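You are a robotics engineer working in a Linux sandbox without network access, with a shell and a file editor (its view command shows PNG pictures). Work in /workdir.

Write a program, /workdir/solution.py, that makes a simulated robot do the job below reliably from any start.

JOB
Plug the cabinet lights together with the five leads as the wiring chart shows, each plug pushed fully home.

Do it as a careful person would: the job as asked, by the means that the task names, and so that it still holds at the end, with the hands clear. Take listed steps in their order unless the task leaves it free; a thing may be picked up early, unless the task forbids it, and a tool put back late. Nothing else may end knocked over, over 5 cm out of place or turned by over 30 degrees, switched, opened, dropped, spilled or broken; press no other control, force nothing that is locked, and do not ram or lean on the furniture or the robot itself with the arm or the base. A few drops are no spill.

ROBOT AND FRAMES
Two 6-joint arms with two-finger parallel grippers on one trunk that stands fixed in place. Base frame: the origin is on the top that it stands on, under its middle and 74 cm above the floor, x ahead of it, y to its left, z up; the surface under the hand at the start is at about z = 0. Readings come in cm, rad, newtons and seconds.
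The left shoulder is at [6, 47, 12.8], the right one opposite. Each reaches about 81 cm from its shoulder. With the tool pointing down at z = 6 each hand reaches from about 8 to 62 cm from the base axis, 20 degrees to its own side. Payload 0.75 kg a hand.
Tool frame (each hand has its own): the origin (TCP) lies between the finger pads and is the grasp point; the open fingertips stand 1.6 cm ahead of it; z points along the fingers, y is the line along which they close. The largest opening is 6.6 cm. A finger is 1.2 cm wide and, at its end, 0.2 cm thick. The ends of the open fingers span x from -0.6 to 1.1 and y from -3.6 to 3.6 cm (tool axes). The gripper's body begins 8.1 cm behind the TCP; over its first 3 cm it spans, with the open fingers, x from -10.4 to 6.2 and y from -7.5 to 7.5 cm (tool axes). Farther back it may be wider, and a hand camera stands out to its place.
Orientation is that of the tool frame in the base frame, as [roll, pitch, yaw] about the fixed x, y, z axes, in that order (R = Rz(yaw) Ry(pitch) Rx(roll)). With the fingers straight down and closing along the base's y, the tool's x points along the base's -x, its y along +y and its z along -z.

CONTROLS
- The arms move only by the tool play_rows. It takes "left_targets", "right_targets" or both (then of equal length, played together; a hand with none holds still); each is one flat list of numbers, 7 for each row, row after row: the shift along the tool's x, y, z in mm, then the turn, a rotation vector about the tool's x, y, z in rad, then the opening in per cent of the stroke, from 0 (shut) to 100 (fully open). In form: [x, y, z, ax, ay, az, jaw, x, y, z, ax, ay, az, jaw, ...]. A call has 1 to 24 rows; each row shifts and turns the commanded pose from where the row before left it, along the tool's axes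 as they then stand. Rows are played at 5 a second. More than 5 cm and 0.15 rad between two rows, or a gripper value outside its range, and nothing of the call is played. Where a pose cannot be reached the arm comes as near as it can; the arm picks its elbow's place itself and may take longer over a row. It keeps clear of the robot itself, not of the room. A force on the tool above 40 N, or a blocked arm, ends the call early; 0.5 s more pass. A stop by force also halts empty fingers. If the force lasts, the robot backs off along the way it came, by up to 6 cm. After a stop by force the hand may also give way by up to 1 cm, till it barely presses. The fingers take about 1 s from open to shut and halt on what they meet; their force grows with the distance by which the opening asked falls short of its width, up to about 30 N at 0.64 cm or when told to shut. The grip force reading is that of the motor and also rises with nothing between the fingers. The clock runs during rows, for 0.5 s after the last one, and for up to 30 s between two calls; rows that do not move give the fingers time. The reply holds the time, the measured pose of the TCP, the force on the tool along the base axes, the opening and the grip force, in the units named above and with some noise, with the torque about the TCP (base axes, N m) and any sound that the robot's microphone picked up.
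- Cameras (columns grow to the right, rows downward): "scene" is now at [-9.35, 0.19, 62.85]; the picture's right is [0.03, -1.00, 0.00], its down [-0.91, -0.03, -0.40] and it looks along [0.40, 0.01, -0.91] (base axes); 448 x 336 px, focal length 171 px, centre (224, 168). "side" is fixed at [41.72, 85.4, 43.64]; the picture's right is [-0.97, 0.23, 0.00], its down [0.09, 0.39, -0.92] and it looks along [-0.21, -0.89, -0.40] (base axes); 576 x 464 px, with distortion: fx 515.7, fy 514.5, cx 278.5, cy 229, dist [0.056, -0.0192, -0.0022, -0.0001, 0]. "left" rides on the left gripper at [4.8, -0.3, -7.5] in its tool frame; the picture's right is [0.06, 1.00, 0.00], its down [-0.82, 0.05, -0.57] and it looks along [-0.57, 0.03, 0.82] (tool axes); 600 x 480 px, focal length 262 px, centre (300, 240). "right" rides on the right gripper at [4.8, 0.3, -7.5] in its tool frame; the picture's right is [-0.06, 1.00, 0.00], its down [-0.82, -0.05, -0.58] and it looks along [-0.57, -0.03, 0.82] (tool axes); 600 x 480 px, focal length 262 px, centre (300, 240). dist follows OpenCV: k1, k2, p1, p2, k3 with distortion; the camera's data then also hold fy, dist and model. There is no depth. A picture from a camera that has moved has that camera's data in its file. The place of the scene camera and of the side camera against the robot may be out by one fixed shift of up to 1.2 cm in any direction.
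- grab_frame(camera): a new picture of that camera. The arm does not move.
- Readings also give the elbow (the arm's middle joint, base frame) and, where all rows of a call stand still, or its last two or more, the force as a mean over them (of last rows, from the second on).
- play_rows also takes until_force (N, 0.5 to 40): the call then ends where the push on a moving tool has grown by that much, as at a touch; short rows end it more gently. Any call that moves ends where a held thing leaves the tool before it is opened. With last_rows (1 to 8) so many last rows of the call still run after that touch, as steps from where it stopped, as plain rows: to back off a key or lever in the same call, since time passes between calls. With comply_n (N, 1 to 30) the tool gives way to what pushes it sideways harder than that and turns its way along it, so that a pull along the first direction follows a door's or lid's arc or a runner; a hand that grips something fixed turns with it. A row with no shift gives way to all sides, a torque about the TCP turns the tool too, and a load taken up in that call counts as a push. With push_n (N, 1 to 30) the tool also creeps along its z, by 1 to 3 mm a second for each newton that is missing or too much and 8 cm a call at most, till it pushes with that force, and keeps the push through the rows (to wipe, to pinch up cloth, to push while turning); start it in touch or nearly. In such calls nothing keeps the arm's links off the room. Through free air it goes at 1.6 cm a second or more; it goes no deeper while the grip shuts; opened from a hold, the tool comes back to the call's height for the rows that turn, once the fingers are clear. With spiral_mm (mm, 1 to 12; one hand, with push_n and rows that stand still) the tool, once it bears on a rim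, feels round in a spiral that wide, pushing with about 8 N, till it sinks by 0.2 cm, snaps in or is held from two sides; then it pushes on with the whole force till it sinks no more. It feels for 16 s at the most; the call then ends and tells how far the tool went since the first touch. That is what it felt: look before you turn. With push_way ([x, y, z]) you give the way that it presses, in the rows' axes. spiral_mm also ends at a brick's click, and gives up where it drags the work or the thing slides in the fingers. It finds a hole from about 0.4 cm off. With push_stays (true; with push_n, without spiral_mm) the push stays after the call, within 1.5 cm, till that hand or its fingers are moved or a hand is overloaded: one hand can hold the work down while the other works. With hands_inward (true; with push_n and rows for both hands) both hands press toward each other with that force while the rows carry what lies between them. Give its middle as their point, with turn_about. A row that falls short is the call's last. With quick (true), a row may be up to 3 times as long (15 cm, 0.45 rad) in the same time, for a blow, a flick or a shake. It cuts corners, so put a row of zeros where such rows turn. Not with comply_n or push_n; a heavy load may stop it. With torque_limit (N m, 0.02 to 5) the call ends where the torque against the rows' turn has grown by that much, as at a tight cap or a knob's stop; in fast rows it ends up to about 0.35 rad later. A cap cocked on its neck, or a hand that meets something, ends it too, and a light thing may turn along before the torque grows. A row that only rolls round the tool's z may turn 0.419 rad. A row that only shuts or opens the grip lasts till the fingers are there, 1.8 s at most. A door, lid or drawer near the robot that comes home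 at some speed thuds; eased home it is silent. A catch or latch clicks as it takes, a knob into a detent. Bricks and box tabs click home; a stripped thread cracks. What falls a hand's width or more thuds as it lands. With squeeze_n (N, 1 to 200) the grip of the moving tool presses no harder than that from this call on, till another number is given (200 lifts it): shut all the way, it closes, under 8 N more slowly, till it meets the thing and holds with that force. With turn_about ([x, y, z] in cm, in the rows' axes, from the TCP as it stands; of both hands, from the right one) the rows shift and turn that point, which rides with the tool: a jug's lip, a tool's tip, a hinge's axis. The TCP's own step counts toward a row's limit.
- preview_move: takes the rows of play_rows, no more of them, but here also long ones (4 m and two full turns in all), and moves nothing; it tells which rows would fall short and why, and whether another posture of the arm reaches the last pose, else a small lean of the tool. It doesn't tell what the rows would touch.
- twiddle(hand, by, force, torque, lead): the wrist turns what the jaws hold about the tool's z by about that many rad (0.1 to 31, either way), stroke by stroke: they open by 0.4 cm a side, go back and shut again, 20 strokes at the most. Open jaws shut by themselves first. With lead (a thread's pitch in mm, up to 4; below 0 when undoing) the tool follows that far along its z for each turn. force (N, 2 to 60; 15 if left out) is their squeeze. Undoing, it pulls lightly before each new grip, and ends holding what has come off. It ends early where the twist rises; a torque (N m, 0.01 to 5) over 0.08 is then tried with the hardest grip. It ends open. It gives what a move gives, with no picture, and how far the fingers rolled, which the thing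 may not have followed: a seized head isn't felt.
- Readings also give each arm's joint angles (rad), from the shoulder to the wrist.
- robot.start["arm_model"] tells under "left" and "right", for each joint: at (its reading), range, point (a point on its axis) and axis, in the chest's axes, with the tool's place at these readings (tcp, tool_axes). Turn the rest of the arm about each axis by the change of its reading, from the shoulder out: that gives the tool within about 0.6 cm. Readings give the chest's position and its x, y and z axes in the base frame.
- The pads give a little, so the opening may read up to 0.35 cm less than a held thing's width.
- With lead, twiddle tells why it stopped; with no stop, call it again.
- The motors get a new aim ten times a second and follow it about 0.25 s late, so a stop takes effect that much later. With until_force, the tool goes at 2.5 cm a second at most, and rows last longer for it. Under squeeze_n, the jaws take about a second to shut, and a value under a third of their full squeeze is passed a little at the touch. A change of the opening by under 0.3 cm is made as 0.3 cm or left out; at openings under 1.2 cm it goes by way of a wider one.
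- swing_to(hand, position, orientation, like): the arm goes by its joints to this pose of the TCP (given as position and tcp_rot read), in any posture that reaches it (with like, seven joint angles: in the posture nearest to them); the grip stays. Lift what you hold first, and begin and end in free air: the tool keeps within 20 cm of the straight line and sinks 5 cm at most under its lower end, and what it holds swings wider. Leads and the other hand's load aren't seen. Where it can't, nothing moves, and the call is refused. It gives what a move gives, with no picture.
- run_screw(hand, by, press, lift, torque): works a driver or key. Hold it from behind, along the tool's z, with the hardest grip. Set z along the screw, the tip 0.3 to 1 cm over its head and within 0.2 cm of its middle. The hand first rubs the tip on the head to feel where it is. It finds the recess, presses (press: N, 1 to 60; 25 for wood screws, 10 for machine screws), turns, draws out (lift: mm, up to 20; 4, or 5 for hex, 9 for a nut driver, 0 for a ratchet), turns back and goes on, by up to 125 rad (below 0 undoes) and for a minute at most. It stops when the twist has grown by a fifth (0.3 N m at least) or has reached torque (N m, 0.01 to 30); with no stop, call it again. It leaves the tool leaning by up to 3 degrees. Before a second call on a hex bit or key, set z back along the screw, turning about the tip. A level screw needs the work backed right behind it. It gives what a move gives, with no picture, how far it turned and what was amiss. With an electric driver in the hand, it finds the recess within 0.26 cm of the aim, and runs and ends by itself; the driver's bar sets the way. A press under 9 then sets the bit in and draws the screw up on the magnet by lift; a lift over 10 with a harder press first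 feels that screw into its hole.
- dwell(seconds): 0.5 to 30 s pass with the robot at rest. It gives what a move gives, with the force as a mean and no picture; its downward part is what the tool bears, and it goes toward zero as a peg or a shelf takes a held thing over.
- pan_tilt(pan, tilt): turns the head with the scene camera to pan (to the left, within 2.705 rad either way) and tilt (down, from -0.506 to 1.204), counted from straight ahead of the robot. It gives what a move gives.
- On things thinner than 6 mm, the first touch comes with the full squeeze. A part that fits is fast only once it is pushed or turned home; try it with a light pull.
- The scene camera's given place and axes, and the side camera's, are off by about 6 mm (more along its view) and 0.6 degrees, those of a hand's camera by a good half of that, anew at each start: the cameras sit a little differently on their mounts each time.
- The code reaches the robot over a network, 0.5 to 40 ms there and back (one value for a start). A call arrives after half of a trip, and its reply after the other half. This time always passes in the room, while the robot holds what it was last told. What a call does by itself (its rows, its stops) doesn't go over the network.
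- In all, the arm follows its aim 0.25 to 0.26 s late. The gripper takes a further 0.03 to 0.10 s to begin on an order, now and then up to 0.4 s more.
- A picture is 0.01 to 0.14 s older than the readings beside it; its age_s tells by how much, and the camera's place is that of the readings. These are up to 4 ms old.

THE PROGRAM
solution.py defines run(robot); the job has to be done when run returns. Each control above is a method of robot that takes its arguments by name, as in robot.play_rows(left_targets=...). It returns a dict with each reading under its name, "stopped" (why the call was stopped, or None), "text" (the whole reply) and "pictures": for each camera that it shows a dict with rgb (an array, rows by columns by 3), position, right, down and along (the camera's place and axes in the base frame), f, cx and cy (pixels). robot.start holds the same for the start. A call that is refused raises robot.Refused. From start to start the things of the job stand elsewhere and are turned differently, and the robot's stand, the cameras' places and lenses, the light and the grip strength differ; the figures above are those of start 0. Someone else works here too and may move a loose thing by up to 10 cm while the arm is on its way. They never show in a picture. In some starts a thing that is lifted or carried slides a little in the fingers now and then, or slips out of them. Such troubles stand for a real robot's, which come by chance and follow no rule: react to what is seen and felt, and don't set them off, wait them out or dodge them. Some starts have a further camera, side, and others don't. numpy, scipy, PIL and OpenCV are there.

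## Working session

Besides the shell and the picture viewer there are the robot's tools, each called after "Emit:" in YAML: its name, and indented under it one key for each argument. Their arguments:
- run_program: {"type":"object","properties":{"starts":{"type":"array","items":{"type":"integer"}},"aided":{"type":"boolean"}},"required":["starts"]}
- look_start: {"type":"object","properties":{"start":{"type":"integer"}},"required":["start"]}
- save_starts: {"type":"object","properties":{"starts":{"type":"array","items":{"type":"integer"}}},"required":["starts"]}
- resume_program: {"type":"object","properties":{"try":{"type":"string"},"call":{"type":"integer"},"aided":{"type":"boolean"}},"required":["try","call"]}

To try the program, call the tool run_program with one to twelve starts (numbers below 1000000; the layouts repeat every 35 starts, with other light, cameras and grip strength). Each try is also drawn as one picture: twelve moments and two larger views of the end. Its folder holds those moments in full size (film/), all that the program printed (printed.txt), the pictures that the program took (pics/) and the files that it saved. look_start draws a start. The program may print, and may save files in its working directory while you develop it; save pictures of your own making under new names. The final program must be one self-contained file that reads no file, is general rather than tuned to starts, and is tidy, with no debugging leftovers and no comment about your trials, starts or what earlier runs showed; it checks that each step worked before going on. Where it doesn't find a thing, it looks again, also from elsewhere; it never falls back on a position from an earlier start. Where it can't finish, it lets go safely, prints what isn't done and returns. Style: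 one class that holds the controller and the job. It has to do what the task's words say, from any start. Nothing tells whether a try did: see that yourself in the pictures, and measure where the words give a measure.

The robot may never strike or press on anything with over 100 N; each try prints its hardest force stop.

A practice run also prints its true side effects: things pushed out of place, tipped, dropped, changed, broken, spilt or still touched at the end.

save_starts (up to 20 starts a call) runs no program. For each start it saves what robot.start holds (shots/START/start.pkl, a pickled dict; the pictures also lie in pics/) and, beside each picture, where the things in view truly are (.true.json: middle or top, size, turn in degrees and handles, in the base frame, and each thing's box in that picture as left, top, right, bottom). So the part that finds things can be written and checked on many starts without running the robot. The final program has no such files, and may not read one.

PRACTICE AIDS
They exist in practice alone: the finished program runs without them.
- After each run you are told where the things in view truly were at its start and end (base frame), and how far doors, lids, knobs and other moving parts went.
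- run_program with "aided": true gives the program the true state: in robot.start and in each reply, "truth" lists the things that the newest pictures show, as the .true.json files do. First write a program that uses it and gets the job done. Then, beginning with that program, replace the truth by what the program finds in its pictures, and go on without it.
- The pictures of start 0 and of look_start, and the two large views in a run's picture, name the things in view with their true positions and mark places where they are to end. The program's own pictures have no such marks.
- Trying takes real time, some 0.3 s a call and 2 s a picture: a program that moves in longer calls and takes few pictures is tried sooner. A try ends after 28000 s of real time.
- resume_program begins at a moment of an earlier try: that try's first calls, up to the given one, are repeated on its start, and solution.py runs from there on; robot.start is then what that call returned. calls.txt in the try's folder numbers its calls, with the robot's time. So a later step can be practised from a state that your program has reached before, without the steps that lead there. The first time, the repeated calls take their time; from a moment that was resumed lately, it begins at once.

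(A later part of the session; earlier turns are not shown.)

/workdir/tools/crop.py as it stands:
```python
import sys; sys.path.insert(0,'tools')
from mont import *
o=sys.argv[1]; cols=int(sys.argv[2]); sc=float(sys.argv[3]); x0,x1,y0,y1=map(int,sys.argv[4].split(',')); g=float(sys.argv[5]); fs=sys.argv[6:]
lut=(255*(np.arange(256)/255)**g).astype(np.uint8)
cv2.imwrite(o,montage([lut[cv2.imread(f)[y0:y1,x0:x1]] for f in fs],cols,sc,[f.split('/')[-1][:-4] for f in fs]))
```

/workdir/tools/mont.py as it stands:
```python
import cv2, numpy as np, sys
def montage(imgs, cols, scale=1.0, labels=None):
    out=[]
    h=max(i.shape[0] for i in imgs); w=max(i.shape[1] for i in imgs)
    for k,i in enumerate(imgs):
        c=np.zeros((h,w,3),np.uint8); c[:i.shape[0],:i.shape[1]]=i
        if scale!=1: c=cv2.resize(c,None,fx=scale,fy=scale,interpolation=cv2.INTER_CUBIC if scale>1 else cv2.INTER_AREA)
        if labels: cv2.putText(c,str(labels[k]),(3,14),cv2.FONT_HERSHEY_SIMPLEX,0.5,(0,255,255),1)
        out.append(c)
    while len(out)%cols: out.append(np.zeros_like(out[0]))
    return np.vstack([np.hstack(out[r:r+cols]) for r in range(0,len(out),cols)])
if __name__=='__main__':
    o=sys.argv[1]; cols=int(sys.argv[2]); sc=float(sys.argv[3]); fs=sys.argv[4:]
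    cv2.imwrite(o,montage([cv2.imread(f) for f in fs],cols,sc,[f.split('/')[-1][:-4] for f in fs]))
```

```bash
cd /workdir; d=$(ls -d runs/* | tail -1); head -12 $d/printed.txt; python3 tools/crop.py tmp/a.png 8 2 255,345,140,320 0.6 $(ls $d/pics/0*_right.png | tail -n 15)
```

```text
 t21.6 r [ 29.74 -10.17   4.09] rot [-0.1  0.4 -0.3] slack [  7 -13   6  -5   2   5] F [4.1, 6.6, -1.9] [-0.02, 0.02, 0.04] w 1.09 30.1  []
 t22.8 r [ 30.57 -10.24   4.75] rot [ 0.1  0.  -0.2] slack [-1  8 -4  0 -4 -5] F [-2.91, -4.05, -0.53] [0.08, -0.01, -0.06] w 1.09 30.0  []
 t23.9 r [ 30.73 -10.16   4.65] rot [ 0.1  0.  -0.1] slack [-5  7 -6  0 -1 -8] F [-3.8, -5.3, -0.38] [0.06, 0.0, -0.06] w 1.09 30.6  []
 t25.1 r [ 31.03 -10.11   4.7 ] rot [ 0.1 -0.  -0. ] slack [-5  7 -4  0 -2 -7] F [-4.04, -5.28, -0.14] [0.1, 0.01, -0.12] w 1.09 30.1  []
 t26.2 r [ 31.43 -10.08   4.68] rot [ 0.2 -0.1 -0.1] slack [-4  5 -2  1 -3 -8] F [-4.01, -5.29, -0.41] [0.06, -0.01, -0.04] w 1.09 29.6  []
 t27.4 r [ 31.65 -10.07   4.74] rot [ 0.2 -0.1 -0. ] slack [-5  7 -3  1 -3 -8] F [-4.26, -5.15, -0.12] [0.05, -0.02, -0.06] w 1.09 30.4  []
    plug [32.5, -10.4, 3.4] -149.0 91 [2.8, 4.1]
 t28.6 r [ 31.88 -10.14   4.7 ] rot [0.1 0.  0.1] slack [-10   2   0  -4  -8  -1] F [-4.65, -5.0, -0.84] [0.05, 0.04, 0.05] w 1.09 29.8  []
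    plug [32.8, -10.5, 3.5] -15.0 88 [2.8, 4.1]
 t29.8 r [ 32.1  -10.18   4.72] rot [ 0.3 -0.2 -0.1] slack [-19   5  -8  -8  -4  -5] F [-5.31, -3.67, 0.04] [-0.11, 0.08, -0.03] w 1.09 30.3  []
    plug [32.9, -10.5, 3.5] -22.0 88 [2.8, 4.1]
 t30.9 r [ 32.16 -10.13   4.75] rot [ 0.2 -0.1  0.1] slack [-32   6 -10 -14  -8  -4] F [-9.14, -5.07, 0.16] [-0.01, -0.01, -0.01] w 1.09 29.7  []
```

View /workdir/tmp/a.png

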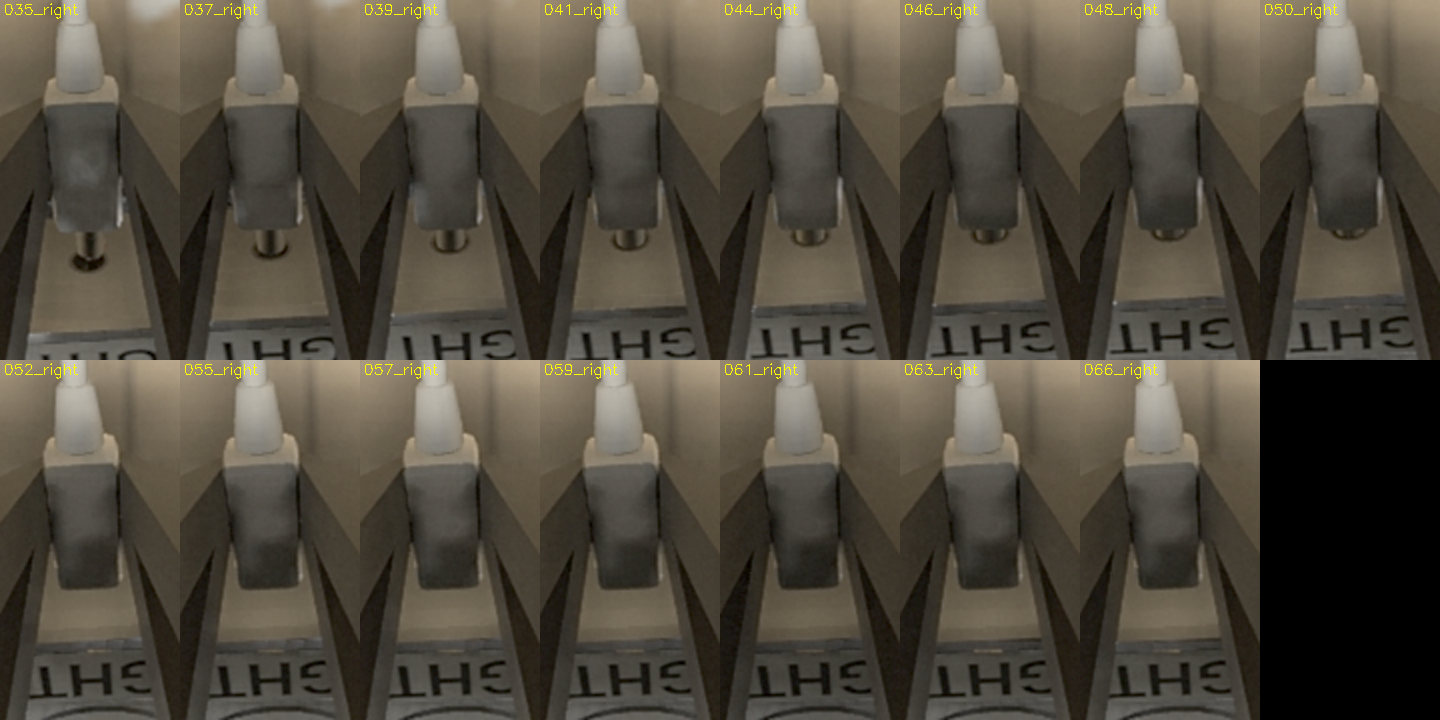

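```bash
mkdir -p /workdir/src; cd /workdir
cat > tools/build.py <<'E'
import sys,glob
parts=[open(f).read() for f in sorted(glob.glob('/workdir/src/[0-9]*.py'))]
s=parts[0]+''.join('\n'+p for p in parts[1:])
open('/workdir/core.py','w').write(s)
if len(sys.argv)>1 and sys.argv[1]=='final': open('/workdir/solution.py','w').write(s)
elif len(sys.argv)>1: open('/workdir/solution.py','w').write(s+'\n'+open('/workdir/tools/devwrap.py').read()+'\n'+open(sys.argv[1]).read())
E
cat > tools/devwrap.py <<'E'
import pickle, traceback, time
np.set_printoptions(precision=2, suppress=True, linewidth=200)
class Logged:
    """dev only: records every call and reply"""
    def __init__(s, robot):
        s._r=robot; s.start=robot.start; s.Refused=robot.Refused; s.log=[]; s.n=0; s.keep('start',{},robot.start)
    def keep(s,name,kw,rep):
        r=dict(rep); r['pictures']={c:dict(p,rgb=cv2.imencode('.png',p['rgb'])[1]) for c,p in rep.get('pictures',{}).items()}
        s.log.append((name,kw,r))
    def note(s,tag,**kw): s.log.append(('note',dict(kw,tag=tag,call=s.n),{}))
    def __getattr__(s,name):
        f=getattr(s._r,name)
        def call(**kw):
            s.n+=1; rep=f(**kw); s.keep(name,kw,rep); return rep
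        return call
    def save(s): pickle.dump(s.log,open('log.pkl','wb'))
def run(robot):
    r=Logged(robot)
    try: main(r)
    except Exception: print(traceback.format_exc()[-1500:])
    r.save(); print('cpu %.0f'%time.process_time())
E
cat > src/10_head.py <<'E'
"""Plugs the cabinet lights together with the five leads, as the wiring chart shows."""
from itertools import combinations
from types import SimpleNamespace as Item

import cv2
import numpy as np
from scipy import ndimage, sparse
from scipy.optimize import least_squares
from scipy.sparse.linalg import spsolve
from scipy.spatial.transform import Rotation

HANDS = {"left": 1, "right": -1}
JOINTS = [0, 1, 3, 4, 5, 6]
STROKE = 6.6


class CabinetWiring:
    def __init__(self, robot):
        self.robot = robot
        self.state = robot.start
        self.arms = {hand: self.new_arm(hand) for hand in HANDS}
E
cat > src/20_motion.py <<'E'
    # ------------------------------------------------------------------ geometry

    @staticmethod
    def frame(position=(0, 0, 0), turn=None):
        pose = np.eye(4)
        pose[:3, 3] = position
        if turn is not None:
            turn = np.asarray(turn, float)
            pose[:3, :3] = Rotation.from_rotvec(turn).as_matrix() if turn.ndim == 1 else turn
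        return pose

    @staticmethod
    def apply(pose, points):
        return np.asarray(points, float) @ pose[:3, :3].T + pose[:3, 3]

    @staticmethod
    def turn_between(a, b):
        return Rotation.from_matrix(b[:3, :3] @ a[:3, :3].T).as_rotvec()

    def tool_pose(self, position, yaw=0.0, pitch=0.0, roll=0.0):
        """The tool pointing down with its camera facing along yaw, then pitched and rolled."""
        turn = Rotation.from_euler("xyz", [roll, pitch, yaw]).as_matrix()
        return self.frame(position, turn @ np.diag([-1.0, 1.0, -1.0]))

    # ------------------------------------------------------------------ the arms

    def new_arm(self, hand):
        start = self.robot.start
        model = start["arm_model"][hand]
        chest = self.frame(start["chest position"], np.array(start["chest axes"]).T)
        axes = np.array(model["axis"])[JOINTS] @ chest[:3, :3].T
        tool = Rotation.from_matrix(np.array(model["tool_axes"]).T).as_matrix()
        return Item(axes=axes / np.linalg.norm(axes, axis=1)[:, None],
                    points=self.apply(chest, np.array(model["point"])[JOINTS]),
                    at=np.array(model["at"])[JOINTS], limits=np.array(model["range"])[JOINTS],
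                    tool=chest @ self.frame(model["tcp"], tool), errors=np.zeros(18),
                    mount=np.eye(4), aim=None, jaw=STROKE, free=None)

    def chain(self, hand, q):
        """The tool's pose and the joints' axes and places at the joint angles q."""
        arm = self.arms[hand]
        turns = Rotation.from_rotvec(arm.axes * (q - arm.at)[:, None]).as_matrix()
        pose, axes, points = np.eye(4), np.empty((6, 3)), np.empty((6, 3))
        for j, turn in enumerate(turns):
            axes[j] = pose[:3, :3] @ arm.axes[j]
            points[j] = pose[:3, :3] @ arm.points[j] + pose[:3, 3]
            pose[:3, 3] += pose[:3, :3] @ (arm.points[j] - turn @ arm.points[j])
            pose[:3, :3] = pose[:3, :3] @ turn
        return pose @ arm.tool, axes, points

    def solve(self, hand, goal, q):
        """The joint angles near q at which the readings would show the goal."""
        q = np.array(q, float)
        for _ in range(50):
            pose, axes, points = self.chain(hand, q)
            error = np.r_[goal[:3, 3] - pose[:3, 3], 20 * self.turn_between(pose, goal)]
            if np.abs(error).max() < 1e-3:
                break
            jacobian = np.r_[np.cross(axes, pose[:3, 3] - points).T, 20 * axes.T]
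            step = np.linalg.solve(jacobian.T @ jacobian + 0.05 * np.eye(6), jacobian.T @ error)
            q += step * min(1.0, 0.3 / np.abs(step).max())
        return q

    def read_pose(self, hand):
        turn = Rotation.from_euler("xyz", self.state[hand + "_tcp_rot"]).as_matrix()
        return self.frame(self.state[hand + "_position"], turn)

    def joints(self, hand):
        return self.solve(hand, self.read_pose(hand), np.array(self.state[hand + "_joint angles"])[JOINTS])

    def anchor(self, hand):
        """Makes the commanded pose known again by naming it outright. Only in free air."""
        pose = self.read_pose(hand)
        angles = Rotation.from_matrix(pose[:3, :3]).as_euler("xyz")
        self.arms[hand].aim = pose
        self.state = self.robot.swing_to(hand=hand, position=pose[:3, 3].tolist(), orientation=angles.tolist(),
                                         like=list(self.state[hand + "_joint angles"]))

    def play(self, hand, aims, hold=0, **options):
        """Plays commanded poses, cut into rows that are allowed. Tells whether all were played."""
        arm = self.arms[hand]
        jaw = float(np.clip(100 * arm.jaw / STROKE, 0, 100))
        rows = []
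        for aim in aims:
            step = np.linalg.inv(arm.aim) @ aim
            turn = Rotation.from_matrix(step[:3, :3]).as_rotvec()
            count = int(max(np.linalg.norm(step[:3, 3]) / 4.5, np.linalg.norm(turn) / 0.145)) + 1
            for k in range(count):
                shift = Rotation.from_rotvec(-turn * k / count).apply(step[:3, 3]) * 10 / count
                rows.append([*shift, *(turn / count), jaw])
            arm.aim = aim
        rows += [[0, 0, 0, 0, 0, 0, jaw]] * hold
        for first in range(0, len(rows), 24):
            targets = [float(value) for row in rows[first:first + 24] for value in row]
            self.state = self.robot.play_rows(**{hand + "_targets": targets}, **options)
            if self.state["stopped"]:
                arm.aim = self.read_pose(hand)
                return False
        return True

    def line(self, start, goal, step):
        turn = self.turn_between(start, goal)
        shift = goal[:3, 3] - start[:3, 3]
        count = int(max(np.linalg.norm(shift) / step, np.linalg.norm(turn) / 0.12)) + 1
        return [self.frame(start[:3, 3] + shift * s, Rotation.from_rotvec(turn * s).as_matrix() @ start[:3, :3])
                for s in np.arange(1, count + 1) / count]
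E
cat > tools/scan.py <<'E'
def main(r):
    s=CabinetWiring(r); D=np.radians
    def go(h,p,yaw=0,pitch=0,roll=0,pic=True):
        ok=s.play(h,s.line(s.arms[h].aim,s.tool_pose(p,D(yaw),D(pitch),D(roll)),3.5),hold=2)
        e=s.read_pose(h)[:3,3]-p
        if not ok or np.abs(e).max()>2 or 'short' in s.state['text']: print(h,p,e,s.state['stopped'],s.state['text'][-200:])
        if pic: r.grab_frame(camera=h)
    for h,sg in HANDS.items():
        s.anchor(h); go(h,[26,sg*40,26],pic=False)
    for h,g in HANDS.items():
        go(h,[30.5,g*31,20]); go(h,[21,g*31,20]); go(h,[16,g*29,20],0,15)
        go(h,[16,g*9,20],0,15); go(h,[21,g*9,20]); go(h,[30.5,g*9,20]); go(h,[36,g*10,17],0,10,-g*15)
        go(h,[30,g*-1,11],0,-30,-g*10); go(h,[30,g*12,11],0,-30); go(h,[30,g*24,11],0,-30)
        go(h,[28,g*18,9],g*70); go(h,[27,g*3,9],g*80); go(h,[27,g*3,9],0); go(h,[26,g*8,9],-g*70); go(h,[27,g*26,9],-g*80)
        s.arms[h].jaw=2.5; go(h,[24,g*30,14],-g*30); s.arms[h].jaw=1.1; go(h,[24,g*26,14],-g*10); s.arms[h].jaw=STROKE
        go(h,[26,g*40,26],pic=False)
    r.pan_tilt(pan=0.,tilt=1.1); r.grab_frame(camera='scene')
E
python3 tools/build.py tools/scan.py
```

```text
(no output)
```

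Emit:
run_program:
  starts: [1,5,14,25,9,18]
  aided: true

```text
start 1: the program ran to its end; ended at 83 s after 76 calls; force stops 0; side effects: none; picture: runs/011_start1/film.png
truly, at the start (base frame, cm): red lead middle [14.1, 17.0, 0.3]; red plug middle [15.3, 30.1, 0.6], turned -84.0 degrees; red plug middle [13.0, 4.0, 0.6], turned -92.0 degrees; yellow lead middle [21.9, -22.1, 0.5]; yellow plug middle [17.6, -9.8, 0.9], turned -26.0 degrees; yellow plug middle [25.9, -34.6, 0.6], turned -130.0 degrees; white lead middle [18.2, -10.1, 0.2]; white plug middle [22.2, 9.6, 0.6], turned -95.0 degrees; white plug middle [14.1, -29.7, 0.6], turned -102.0 degrees; white lead middle [25.7, 23.2, 0.2]; white plug middle [23.4, 43.1, 0.6], turned -81.0 degrees; white plug middle [27.9, 3.2, 0.6], turned -88.0 degrees; white lead middle [29.7, 0.9, 0.2]; white plug middle [30.0, 21.0, 0.6], turned -88.0 degrees; white plug middle [29.4, -19.2, 0.6], turned -93.0 degrees; wiring chart middle [59.6, 4.6, 13.3], turned -84.0 degrees
truly, at the end (base frame, cm): red lead middle [14.1, 17.0, 0.3]; red plug middle [15.3, 30.1, 0.6], turned -84.0 degrees; red plug middle [13.0, 4.0, 0.6], turned -92.0 degrees; yellow lead middle [21.9, -22.1, 0.5]; yellow plug middle [17.6, -9.8, 0.9], turned -26.0 degrees; yellow plug middle [25.9, -34.6, 0.6], turned -130.0 degrees; white lead middle [18.2, -10.1, 0.2]; white plug middle [22.2, 9.6, 0.6], turned -95.0 degrees; white plug middle [14.1, -29.7, 0.6], turned -102.0 degrees; white lead middle [25.7, 23.2, 0.2]; white plug middle [23.4, 43.1, 0.6], turned -81.0 degrees; white plug middle [27.9, 3.2, 0.6], turned -88.0 degrees; white lead middle [29.7, 0.9, 0.2]; white plug middle [30.0, 21.0,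 0.6], turned -88.0 degrees; white plug middle [29.4, -19.2, 0.6], turned -93.0 degrees; thirty-two amp breaker middle [20.5, -74.7, 3.9], turned -90.0 degrees
cpu 1

start 5: the program ran to its end; ended at 83 s after 76 calls; force stops 0; side effects: none; picture: runs/011_start5/film.png
truly, at the start (base frame, cm): red lead middle [10.7, 8.1, 0.3]; red plug middle [12.2, 21.1, 0.6], turned -85.0 degrees; red plug middle [9.2, -4.9, 0.6], turned -94.0 degrees; yellow lead middle [21.6, -26.1, 0.3]; yellow plug middle [23.1, -13.1, 0.6], turned -95.0 degrees; yellow plug middle [20.4, -39.1, 0.6], turned -92.0 degrees; white lead middle [25.9, -16.5, 0.2]; white plug middle [26.2, 3.5, 0.6], turned -86.0 degrees; white plug middle [27.1, -36.6, 0.6], turned -92.0 degrees; white lead middle [24.6, 12.6, 0.2]; white plug middle [29.2, 32.2, 0.6], turned -102.0 degrees; white plug middle [19.9, -6.9, 0.6], turned -104.0 degrees; white lead middle [26.5, -2.5, 0.4]; white plug middle [26.2, 17.4, 1.0], turned 175.0 degrees; white plug middle [23.5, -22.2, 0.6], turned -103.0 degrees; wiring chart middle [52.6, -12.0, 13.3], turned -89.0 degrees
truly, at the end (base frame, cm): red lead middle [10.7, 8.1, 0.3]; red plug middle [12.2, 21.1, 0.6], turned -85.0 degrees; red plug middle [9.2, -4.9, 0.6], turned -94.0 degrees; yellow lead middle [21.6, -26.1, 0.3]; yellow plug middle [23.1, -13.1, 0.6], turned -95.0 degrees; yellow plug middle [20.4, -39.1, 0.6], turned -92.0 degrees; white lead middle [25.9, -16.5, 0.2]; white plug middle [26.2, 3.5, 0.6], turned -86.0 degrees; white plug middle [27.1, -36.6, 0.6], turned -92.0 degrees; white lead middle [24.6, 12.6, 0.2]; white plug middle [29.2, 32.2, 0.6], turned -102.0 degrees; white plug middle [19.9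, -6.9, 0.6], turned -104.0 degrees; white lead middle [26.5, -2.5, 0.4]; white plug middle [26.2, 17.4, 1.0], turned 175.0 degrees; white plug middle [23.5, -22.2, 0.6], turned -103.0 degrees; wiring chart middle [52.6, -12.0, 13.3], turned -89.0 degrees
cpu 1

start 14: the program ran to its end; ended at 83 s after 76 calls; force stops 0; side effects: none; picture: runs/011_start14/film.png
truly, at the start (base frame, cm): red lead middle [17.3, 10.8, 0.9]; red plug middle [18.9, 23.7, 0.6], turned -72.0 degrees; red plug middle [18.6, -2.0, 1.8], turned -101.0 degrees; yellow lead middle [18.3, -16.3, 0.3]; yellow plug middle [19.2, -3.2, 0.6], turned -23.0 degrees; yellow plug middle [17.7, -29.3, 0.6], turned -93.0 degrees; white lead middle [13.0, -12.7, 0.2]; white plug middle [17.4, 6.9, 0.6], turned 42.0 degrees; white plug middle [8.8, -32.3, 0.6], turned -106.0 degrees; white lead middle [28.7, 17.4, 0.2]; white plug middle [32.6, 37.1, 0.6], turned -98.0 degrees; white plug middle [24.8, -2.3, 0.6], turned -106.0 degrees; white lead middle [30.2, -0.1, 0.2]; white plug middle [31.6, 19.9, 0.6], turned -91.0 degrees; white plug middle [28.9, -20.1, 0.6], turned -97.0 degrees; wiring chart middle [62.0, -2.1, 13.3], turned -93.0 degrees
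truly, at the end (base frame, cm): red lead middle [17.3, 10.8, 0.9]; red plug middle [18.9, 23.7, 0.6], turned -72.0 degrees; red plug middle [18.6, -2.0, 1.8], turned -101.0 degrees; yellow lead middle [18.3, -16.3, 0.3]; yellow plug middle [19.2, -3.2, 0.6], turned -23.0 degrees; yellow plug middle [17.7, -29.3, 0.6], turned -93.0 degrees; white lead middle [13.0, -12.7, 0.2]; white plug middle [17.4, 6.9, 0.6], turned 42.0 degrees; white plug middle [8.8, -32.3, 0.6], turned -106.0 degrees; white lead middle [28.7, 17.4, 0.2]; white plug middle [32.6, 37.1, 0.6], turned -98.0 degrees; white plug middle [24.8, -2.3, 0.6], turned -106.0 degrees; white lead middle [30.2, -0.1, 0.2]; white plug middle [31.6, 19.9, 0.6], turned -91.0 degrees; white plug middle [28.9, -20.1, 0.6], turned -97.0 degrees; thirty-two amp breaker middle [20.5, -74.7, 3.9], turned -90.0 degrees
cpu 1

start 25: the program ran to its end; ended at 82 s after 76 calls; force stops 0; side effects: none; picture: runs/011_start25/film.png
truly, at the start (base frame, cm): red lead middle [13.3, 4.5, 0.4]; red plug middle [20.7, 15.2, 0.7], turned -126.0 degrees; red plug middle [6.0, -6.4, 0.6], turned 111.0 degrees; yellow lead middle [31.5, -25.3, 0.3]; yellow plug middle [32.0, -12.3, 0.6], turned -85.0 degrees; yellow plug middle [31.1, -38.4, 0.6], turned -91.0 degrees; white lead middle [20.3, -26.8, 0.2]; white plug middle [16.0, -7.2, 0.6], turned -73.0 degrees; white plug middle [24.5, -46.4, 0.6], turned -81.0 degrees; white lead middle [17.2, 6.2, 0.2]; white plug middle [15.1, 26.2, 0.6], turned -83.0 degrees; white plug middle [19.1, -13.7, 0.6], turned -89.0 degrees; white lead middle [28.0, 5.5, 0.2]; white plug middle [28.5, 25.6, 0.6], turned -88.0 degrees; white plug middle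 [27.5, -14.5, 0.6], turned -94.0 degrees; wiring chart middle [61.7, -10.6, 13.3], turned -88.0 degrees
truly, at the end (base frame, cm): red lead middle [13.3, 4.5, 0.4]; red plug middle [20.7, 15.2, 0.7], turned -126.0 degrees; red plug middle [6.0, -6.4, 0.6], turned 111.0 degrees; yellow lead middle [31.5, -25.3, 0.3]; yellow plug middle [32.0, -12.3, 0.6], turned -85.0 degrees; yellow plug middle [31.1, -38.4, 0.6], turned -91.0 degrees; white lead middle [20.3, -26.8, 0.2]; white plug middle [16.0, -7.2, 0.6], turned -73.0 degrees; white plug middle [24.5, -46.4, 0.6], turned -81.0 degrees; white lead middle [17.2, 6.2, 0.2]; white plug middle [15.1, 26.2, 0.6], turned -83.0 degrees; white plug middle [19.1, -13.7, 0.6], turned -89.0 degrees; white lead middle [28.0, 5.5, 0.2]; white plug middle [28.5, 25.6, 0.6], turned -88.0 degrees; white plug middle [27.5, -14.5, 0.6], turned -94.0 degrees
cpu 1

start 9: the program ran to its end; ended at 82 s after 76 calls; force stops 0; side effects: none; picture: runs/011_start9/film.png
truly, at the start (base frame, cm): red lead middle [10.9, 18.3, 0.3]; red plug middle [16.0, 30.3, 0.6], turned -101.0 degrees; red plug middle [5.9, 6.2, 0.6], turned -110.0 degrees; yellow lead middle [18.8, -24.3, 0.3]; yellow plug middle [25.2, -12.9, 0.6], turned -112.0 degrees; yellow plug middle [12.6, -35.8, 0.6], turned -118.0 degrees; white lead middle [9.0, -6.4, 0.2]; white plug middle [13.2, 13.2, 0.6], turned -97.0 degrees; white plug middle [4.8, -26.0, 0.6], turned -106.0 degrees; white lead middle [32.7, 27.0, 0.2]; white plug middle [32.8, 47.1, 0.6], turned -87.0 degrees; white plug middle [32.5, 6.9, 0.6], turned -95.0 degrees; white lead middle [30.1, 1.2, 0.2]; white plug middle [30.0, 21.3, 0.6], turned -87.0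 degrees; white plug middle [30.1, -18.9, 0.6], turned -92.0 degrees; wiring chart middle [61.9, -2.3, 13.3], turned -94.0 degrees
truly, at the end (base frame, cm): red lead middle [10.9, 18.3, 0.3]; red plug middle [16.0, 30.3, 0.6], turned -101.0 degrees; red plug middle [5.9, 6.2, 0.6], turned -110.0 degrees; yellow lead middle [18.8, -24.3, 0.3]; yellow plug middle [25.2, -12.9, 0.6], turned -112.0 degrees; yellow plug middle [12.6, -35.8, 0.6], turned -118.0 degrees; white lead middle [9.0, -6.4, 0.2]; white plug middle [13.2, 13.2, 0.6], turned -97.0 degrees; white plug middle [4.8, -26.0, 0.6], turned -106.0 degrees; white lead middle [32.7, 27.0, 0.2]; white plug middle [32.8, 47.1, 0.6], turned -87.0 degrees; white plug middle [32.5, 6.9, 0.6], turned -95.0 degrees; white lead middle [30.1, 1.2, 0.2]; white plug middle [30.0, 21.3, 0.6], turned -87.0 degrees; white plug middle [30.1, -18.9, 0.6], turned -92.0 degrees; thirty-two amp breaker middle [20.5, -74.7, 3.9], turned -90.0 degrees
cpu 1

start 18: the program ran to its end; ended at 82 s after 76 calls; force stops 0; side effects: none; picture: runs/011_start18/film.png
truly, at the start (base frame, cm): red lead middle [20.3, 25.3, 0.3]; red plug middle [22.8, 38.1, 0.6], turned -90.0 degrees; red plug middle [17.8, 12.4, 0.6], turned -98.0 degrees; yellow lead middle [16.7, -16.0, 0.3]; yellow plug middle [16.2, -3.0, 0.6], turned -79.0 degrees; yellow plug middle [18.7, -28.9, 0.6], turned -84.0 degrees; white lead middle [24.0, -16.9, 0.2]; white plug middle [21.2, 3.0, 0.6], turned -60.0 degrees; white plug middle [26.7, -36.8, 0.6], turned -95.0 degrees; white lead middle [15.2, 9.3, 0.2]; white plug middle [18.8, 29.0, 0.6], turned -98.0 degrees; white plug middle [11.7, -10.5, 0.6], turned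 -103.0 degrees; white lead middle [26.1, 2.9, 0.3]; white plug middle [28.6, 22.8, 0.6], turned -105.0 degrees; white plug middle [23.1, -16.9, 0.7], turned -101.0 degrees; wiring chart middle [60.0, -5.2, 13.3], turned -88.0 degrees
truly, at the end (base frame, cm): red lead middle [20.3, 25.3, 0.3]; red plug middle [22.8, 38.1, 0.6], turned -90.0 degrees; red plug middle [17.8, 12.4, 0.6], turned -98.0 degrees; yellow lead middle [16.7, -16.0, 0.3]; yellow plug middle [16.2, -3.0, 0.6], turned -79.0 degrees; yellow plug middle [18.7, -28.9, 0.6], turned -84.0 degrees; white lead middle [24.0, -16.9, 0.2]; white plug middle [21.2, 3.0, 0.6], turned -60.0 degrees; white plug middle [26.7, -36.8, 0.6], turned -95.0 degrees; white lead middle [15.2, 9.3, 0.2]; white plug middle [18.8, 29.0, 0.6], turned -98.0 degrees; white plug middle [11.7, -10.5, 0.6], turned -103.0 degrees; white lead middle [26.1, 2.9, 0.3]; white plug middle [28.6, 22.8, 0.6], turned -105.0 degrees; white plug middle [23.1, -16.9, 0.7], turned -101.0 degrees; thirty-two amp breaker middle [20.5, -74.7, 3.9], turned -90.0 degrees
cpu 1
```

```bash
cd /workdir; cat runs/011*/printed.txt | cut -c1-300 | head -20; python3 tools/mont.py tmp/a.png 6 0.5 $(ls runs/011_start25/pics/0*_left.png | tail -n +2) $(ls runs/011_start25/pics/0*_scene.png | tail -n 1)
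```

```text
cpu 1
cpu 1
cpu 1
cpu 1
cpu 1
cpu 1
```

View /workdir/tmp/a.png

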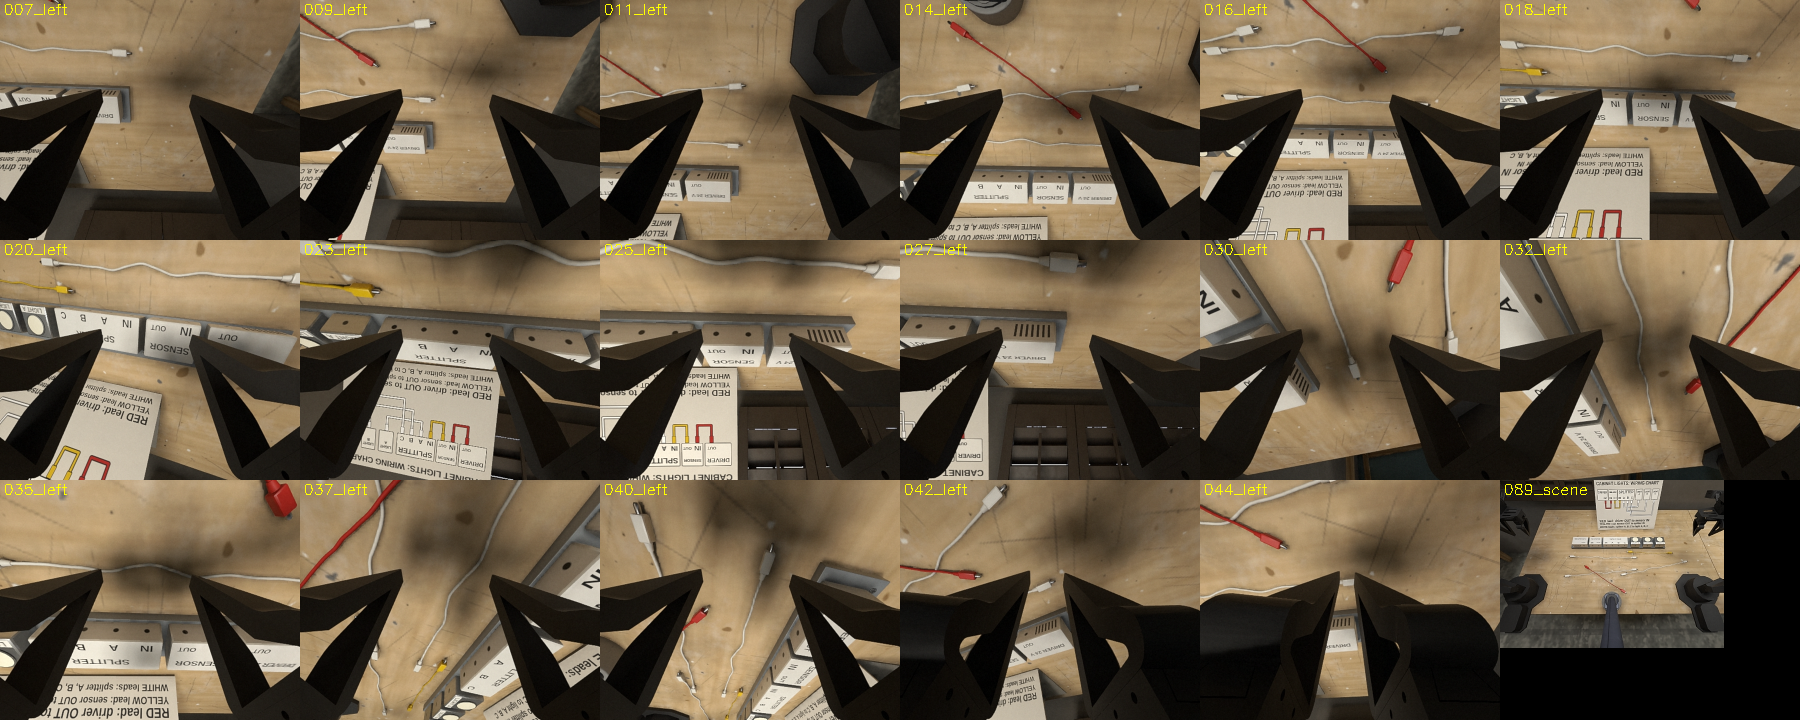

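```bash
cd /workdir; cat > tools/lib.py <<'E'
import sys,pickle,glob,time,numpy as np,cv2
sys.path.insert(0,'/workdir'); sys.path.insert(0,'/workdir/tools')
from mont import montage
np.set_printoptions(precision=2, suppress=True, linewidth=200)
def load(d):
    L=pickle.load(open(d+'/log.pkl','rb'))
    for n,kw,r in L:
        for p in r.get('pictures',{}).values(): p['rgb']=cv2.imdecode(p['rgb'],1)
    return L
class Fake:
    Refused=RuntimeError
    def __init__(s,L): s.start=L[0][2]
def plugs(rep): return [t for t in rep.get('truth',[]) if 'plug' in t['name']]
def save(n,im): cv2.imwrite('/workdir/tmp/'+n+'.png',np.ascontiguousarray(im[...,::-1]) if im.ndim==3 else im)
E
python3 - <<'E'
import sys; sys.path.insert(0,'tools')
from lib import *
ims=[]
for d in sorted(glob.glob('runs/011*'))[:3]:
    L=load(d)
    for h in('left','right'):
        P=[r['pictures'][h]['rgb'] for n,kw,r in L if h in r.get('pictures',{})][:16]
        g=np.percentile(P,70,axis=0).astype(np.uint8)
        g=(255*(g/255)**0.6).astype(np.uint8)
        ims.append(np.hstack([g[160:290,140:225],g[160:290,375:460]]))
save('a',montage(ims,3,3.5))
E
```

```text
(no output)
```

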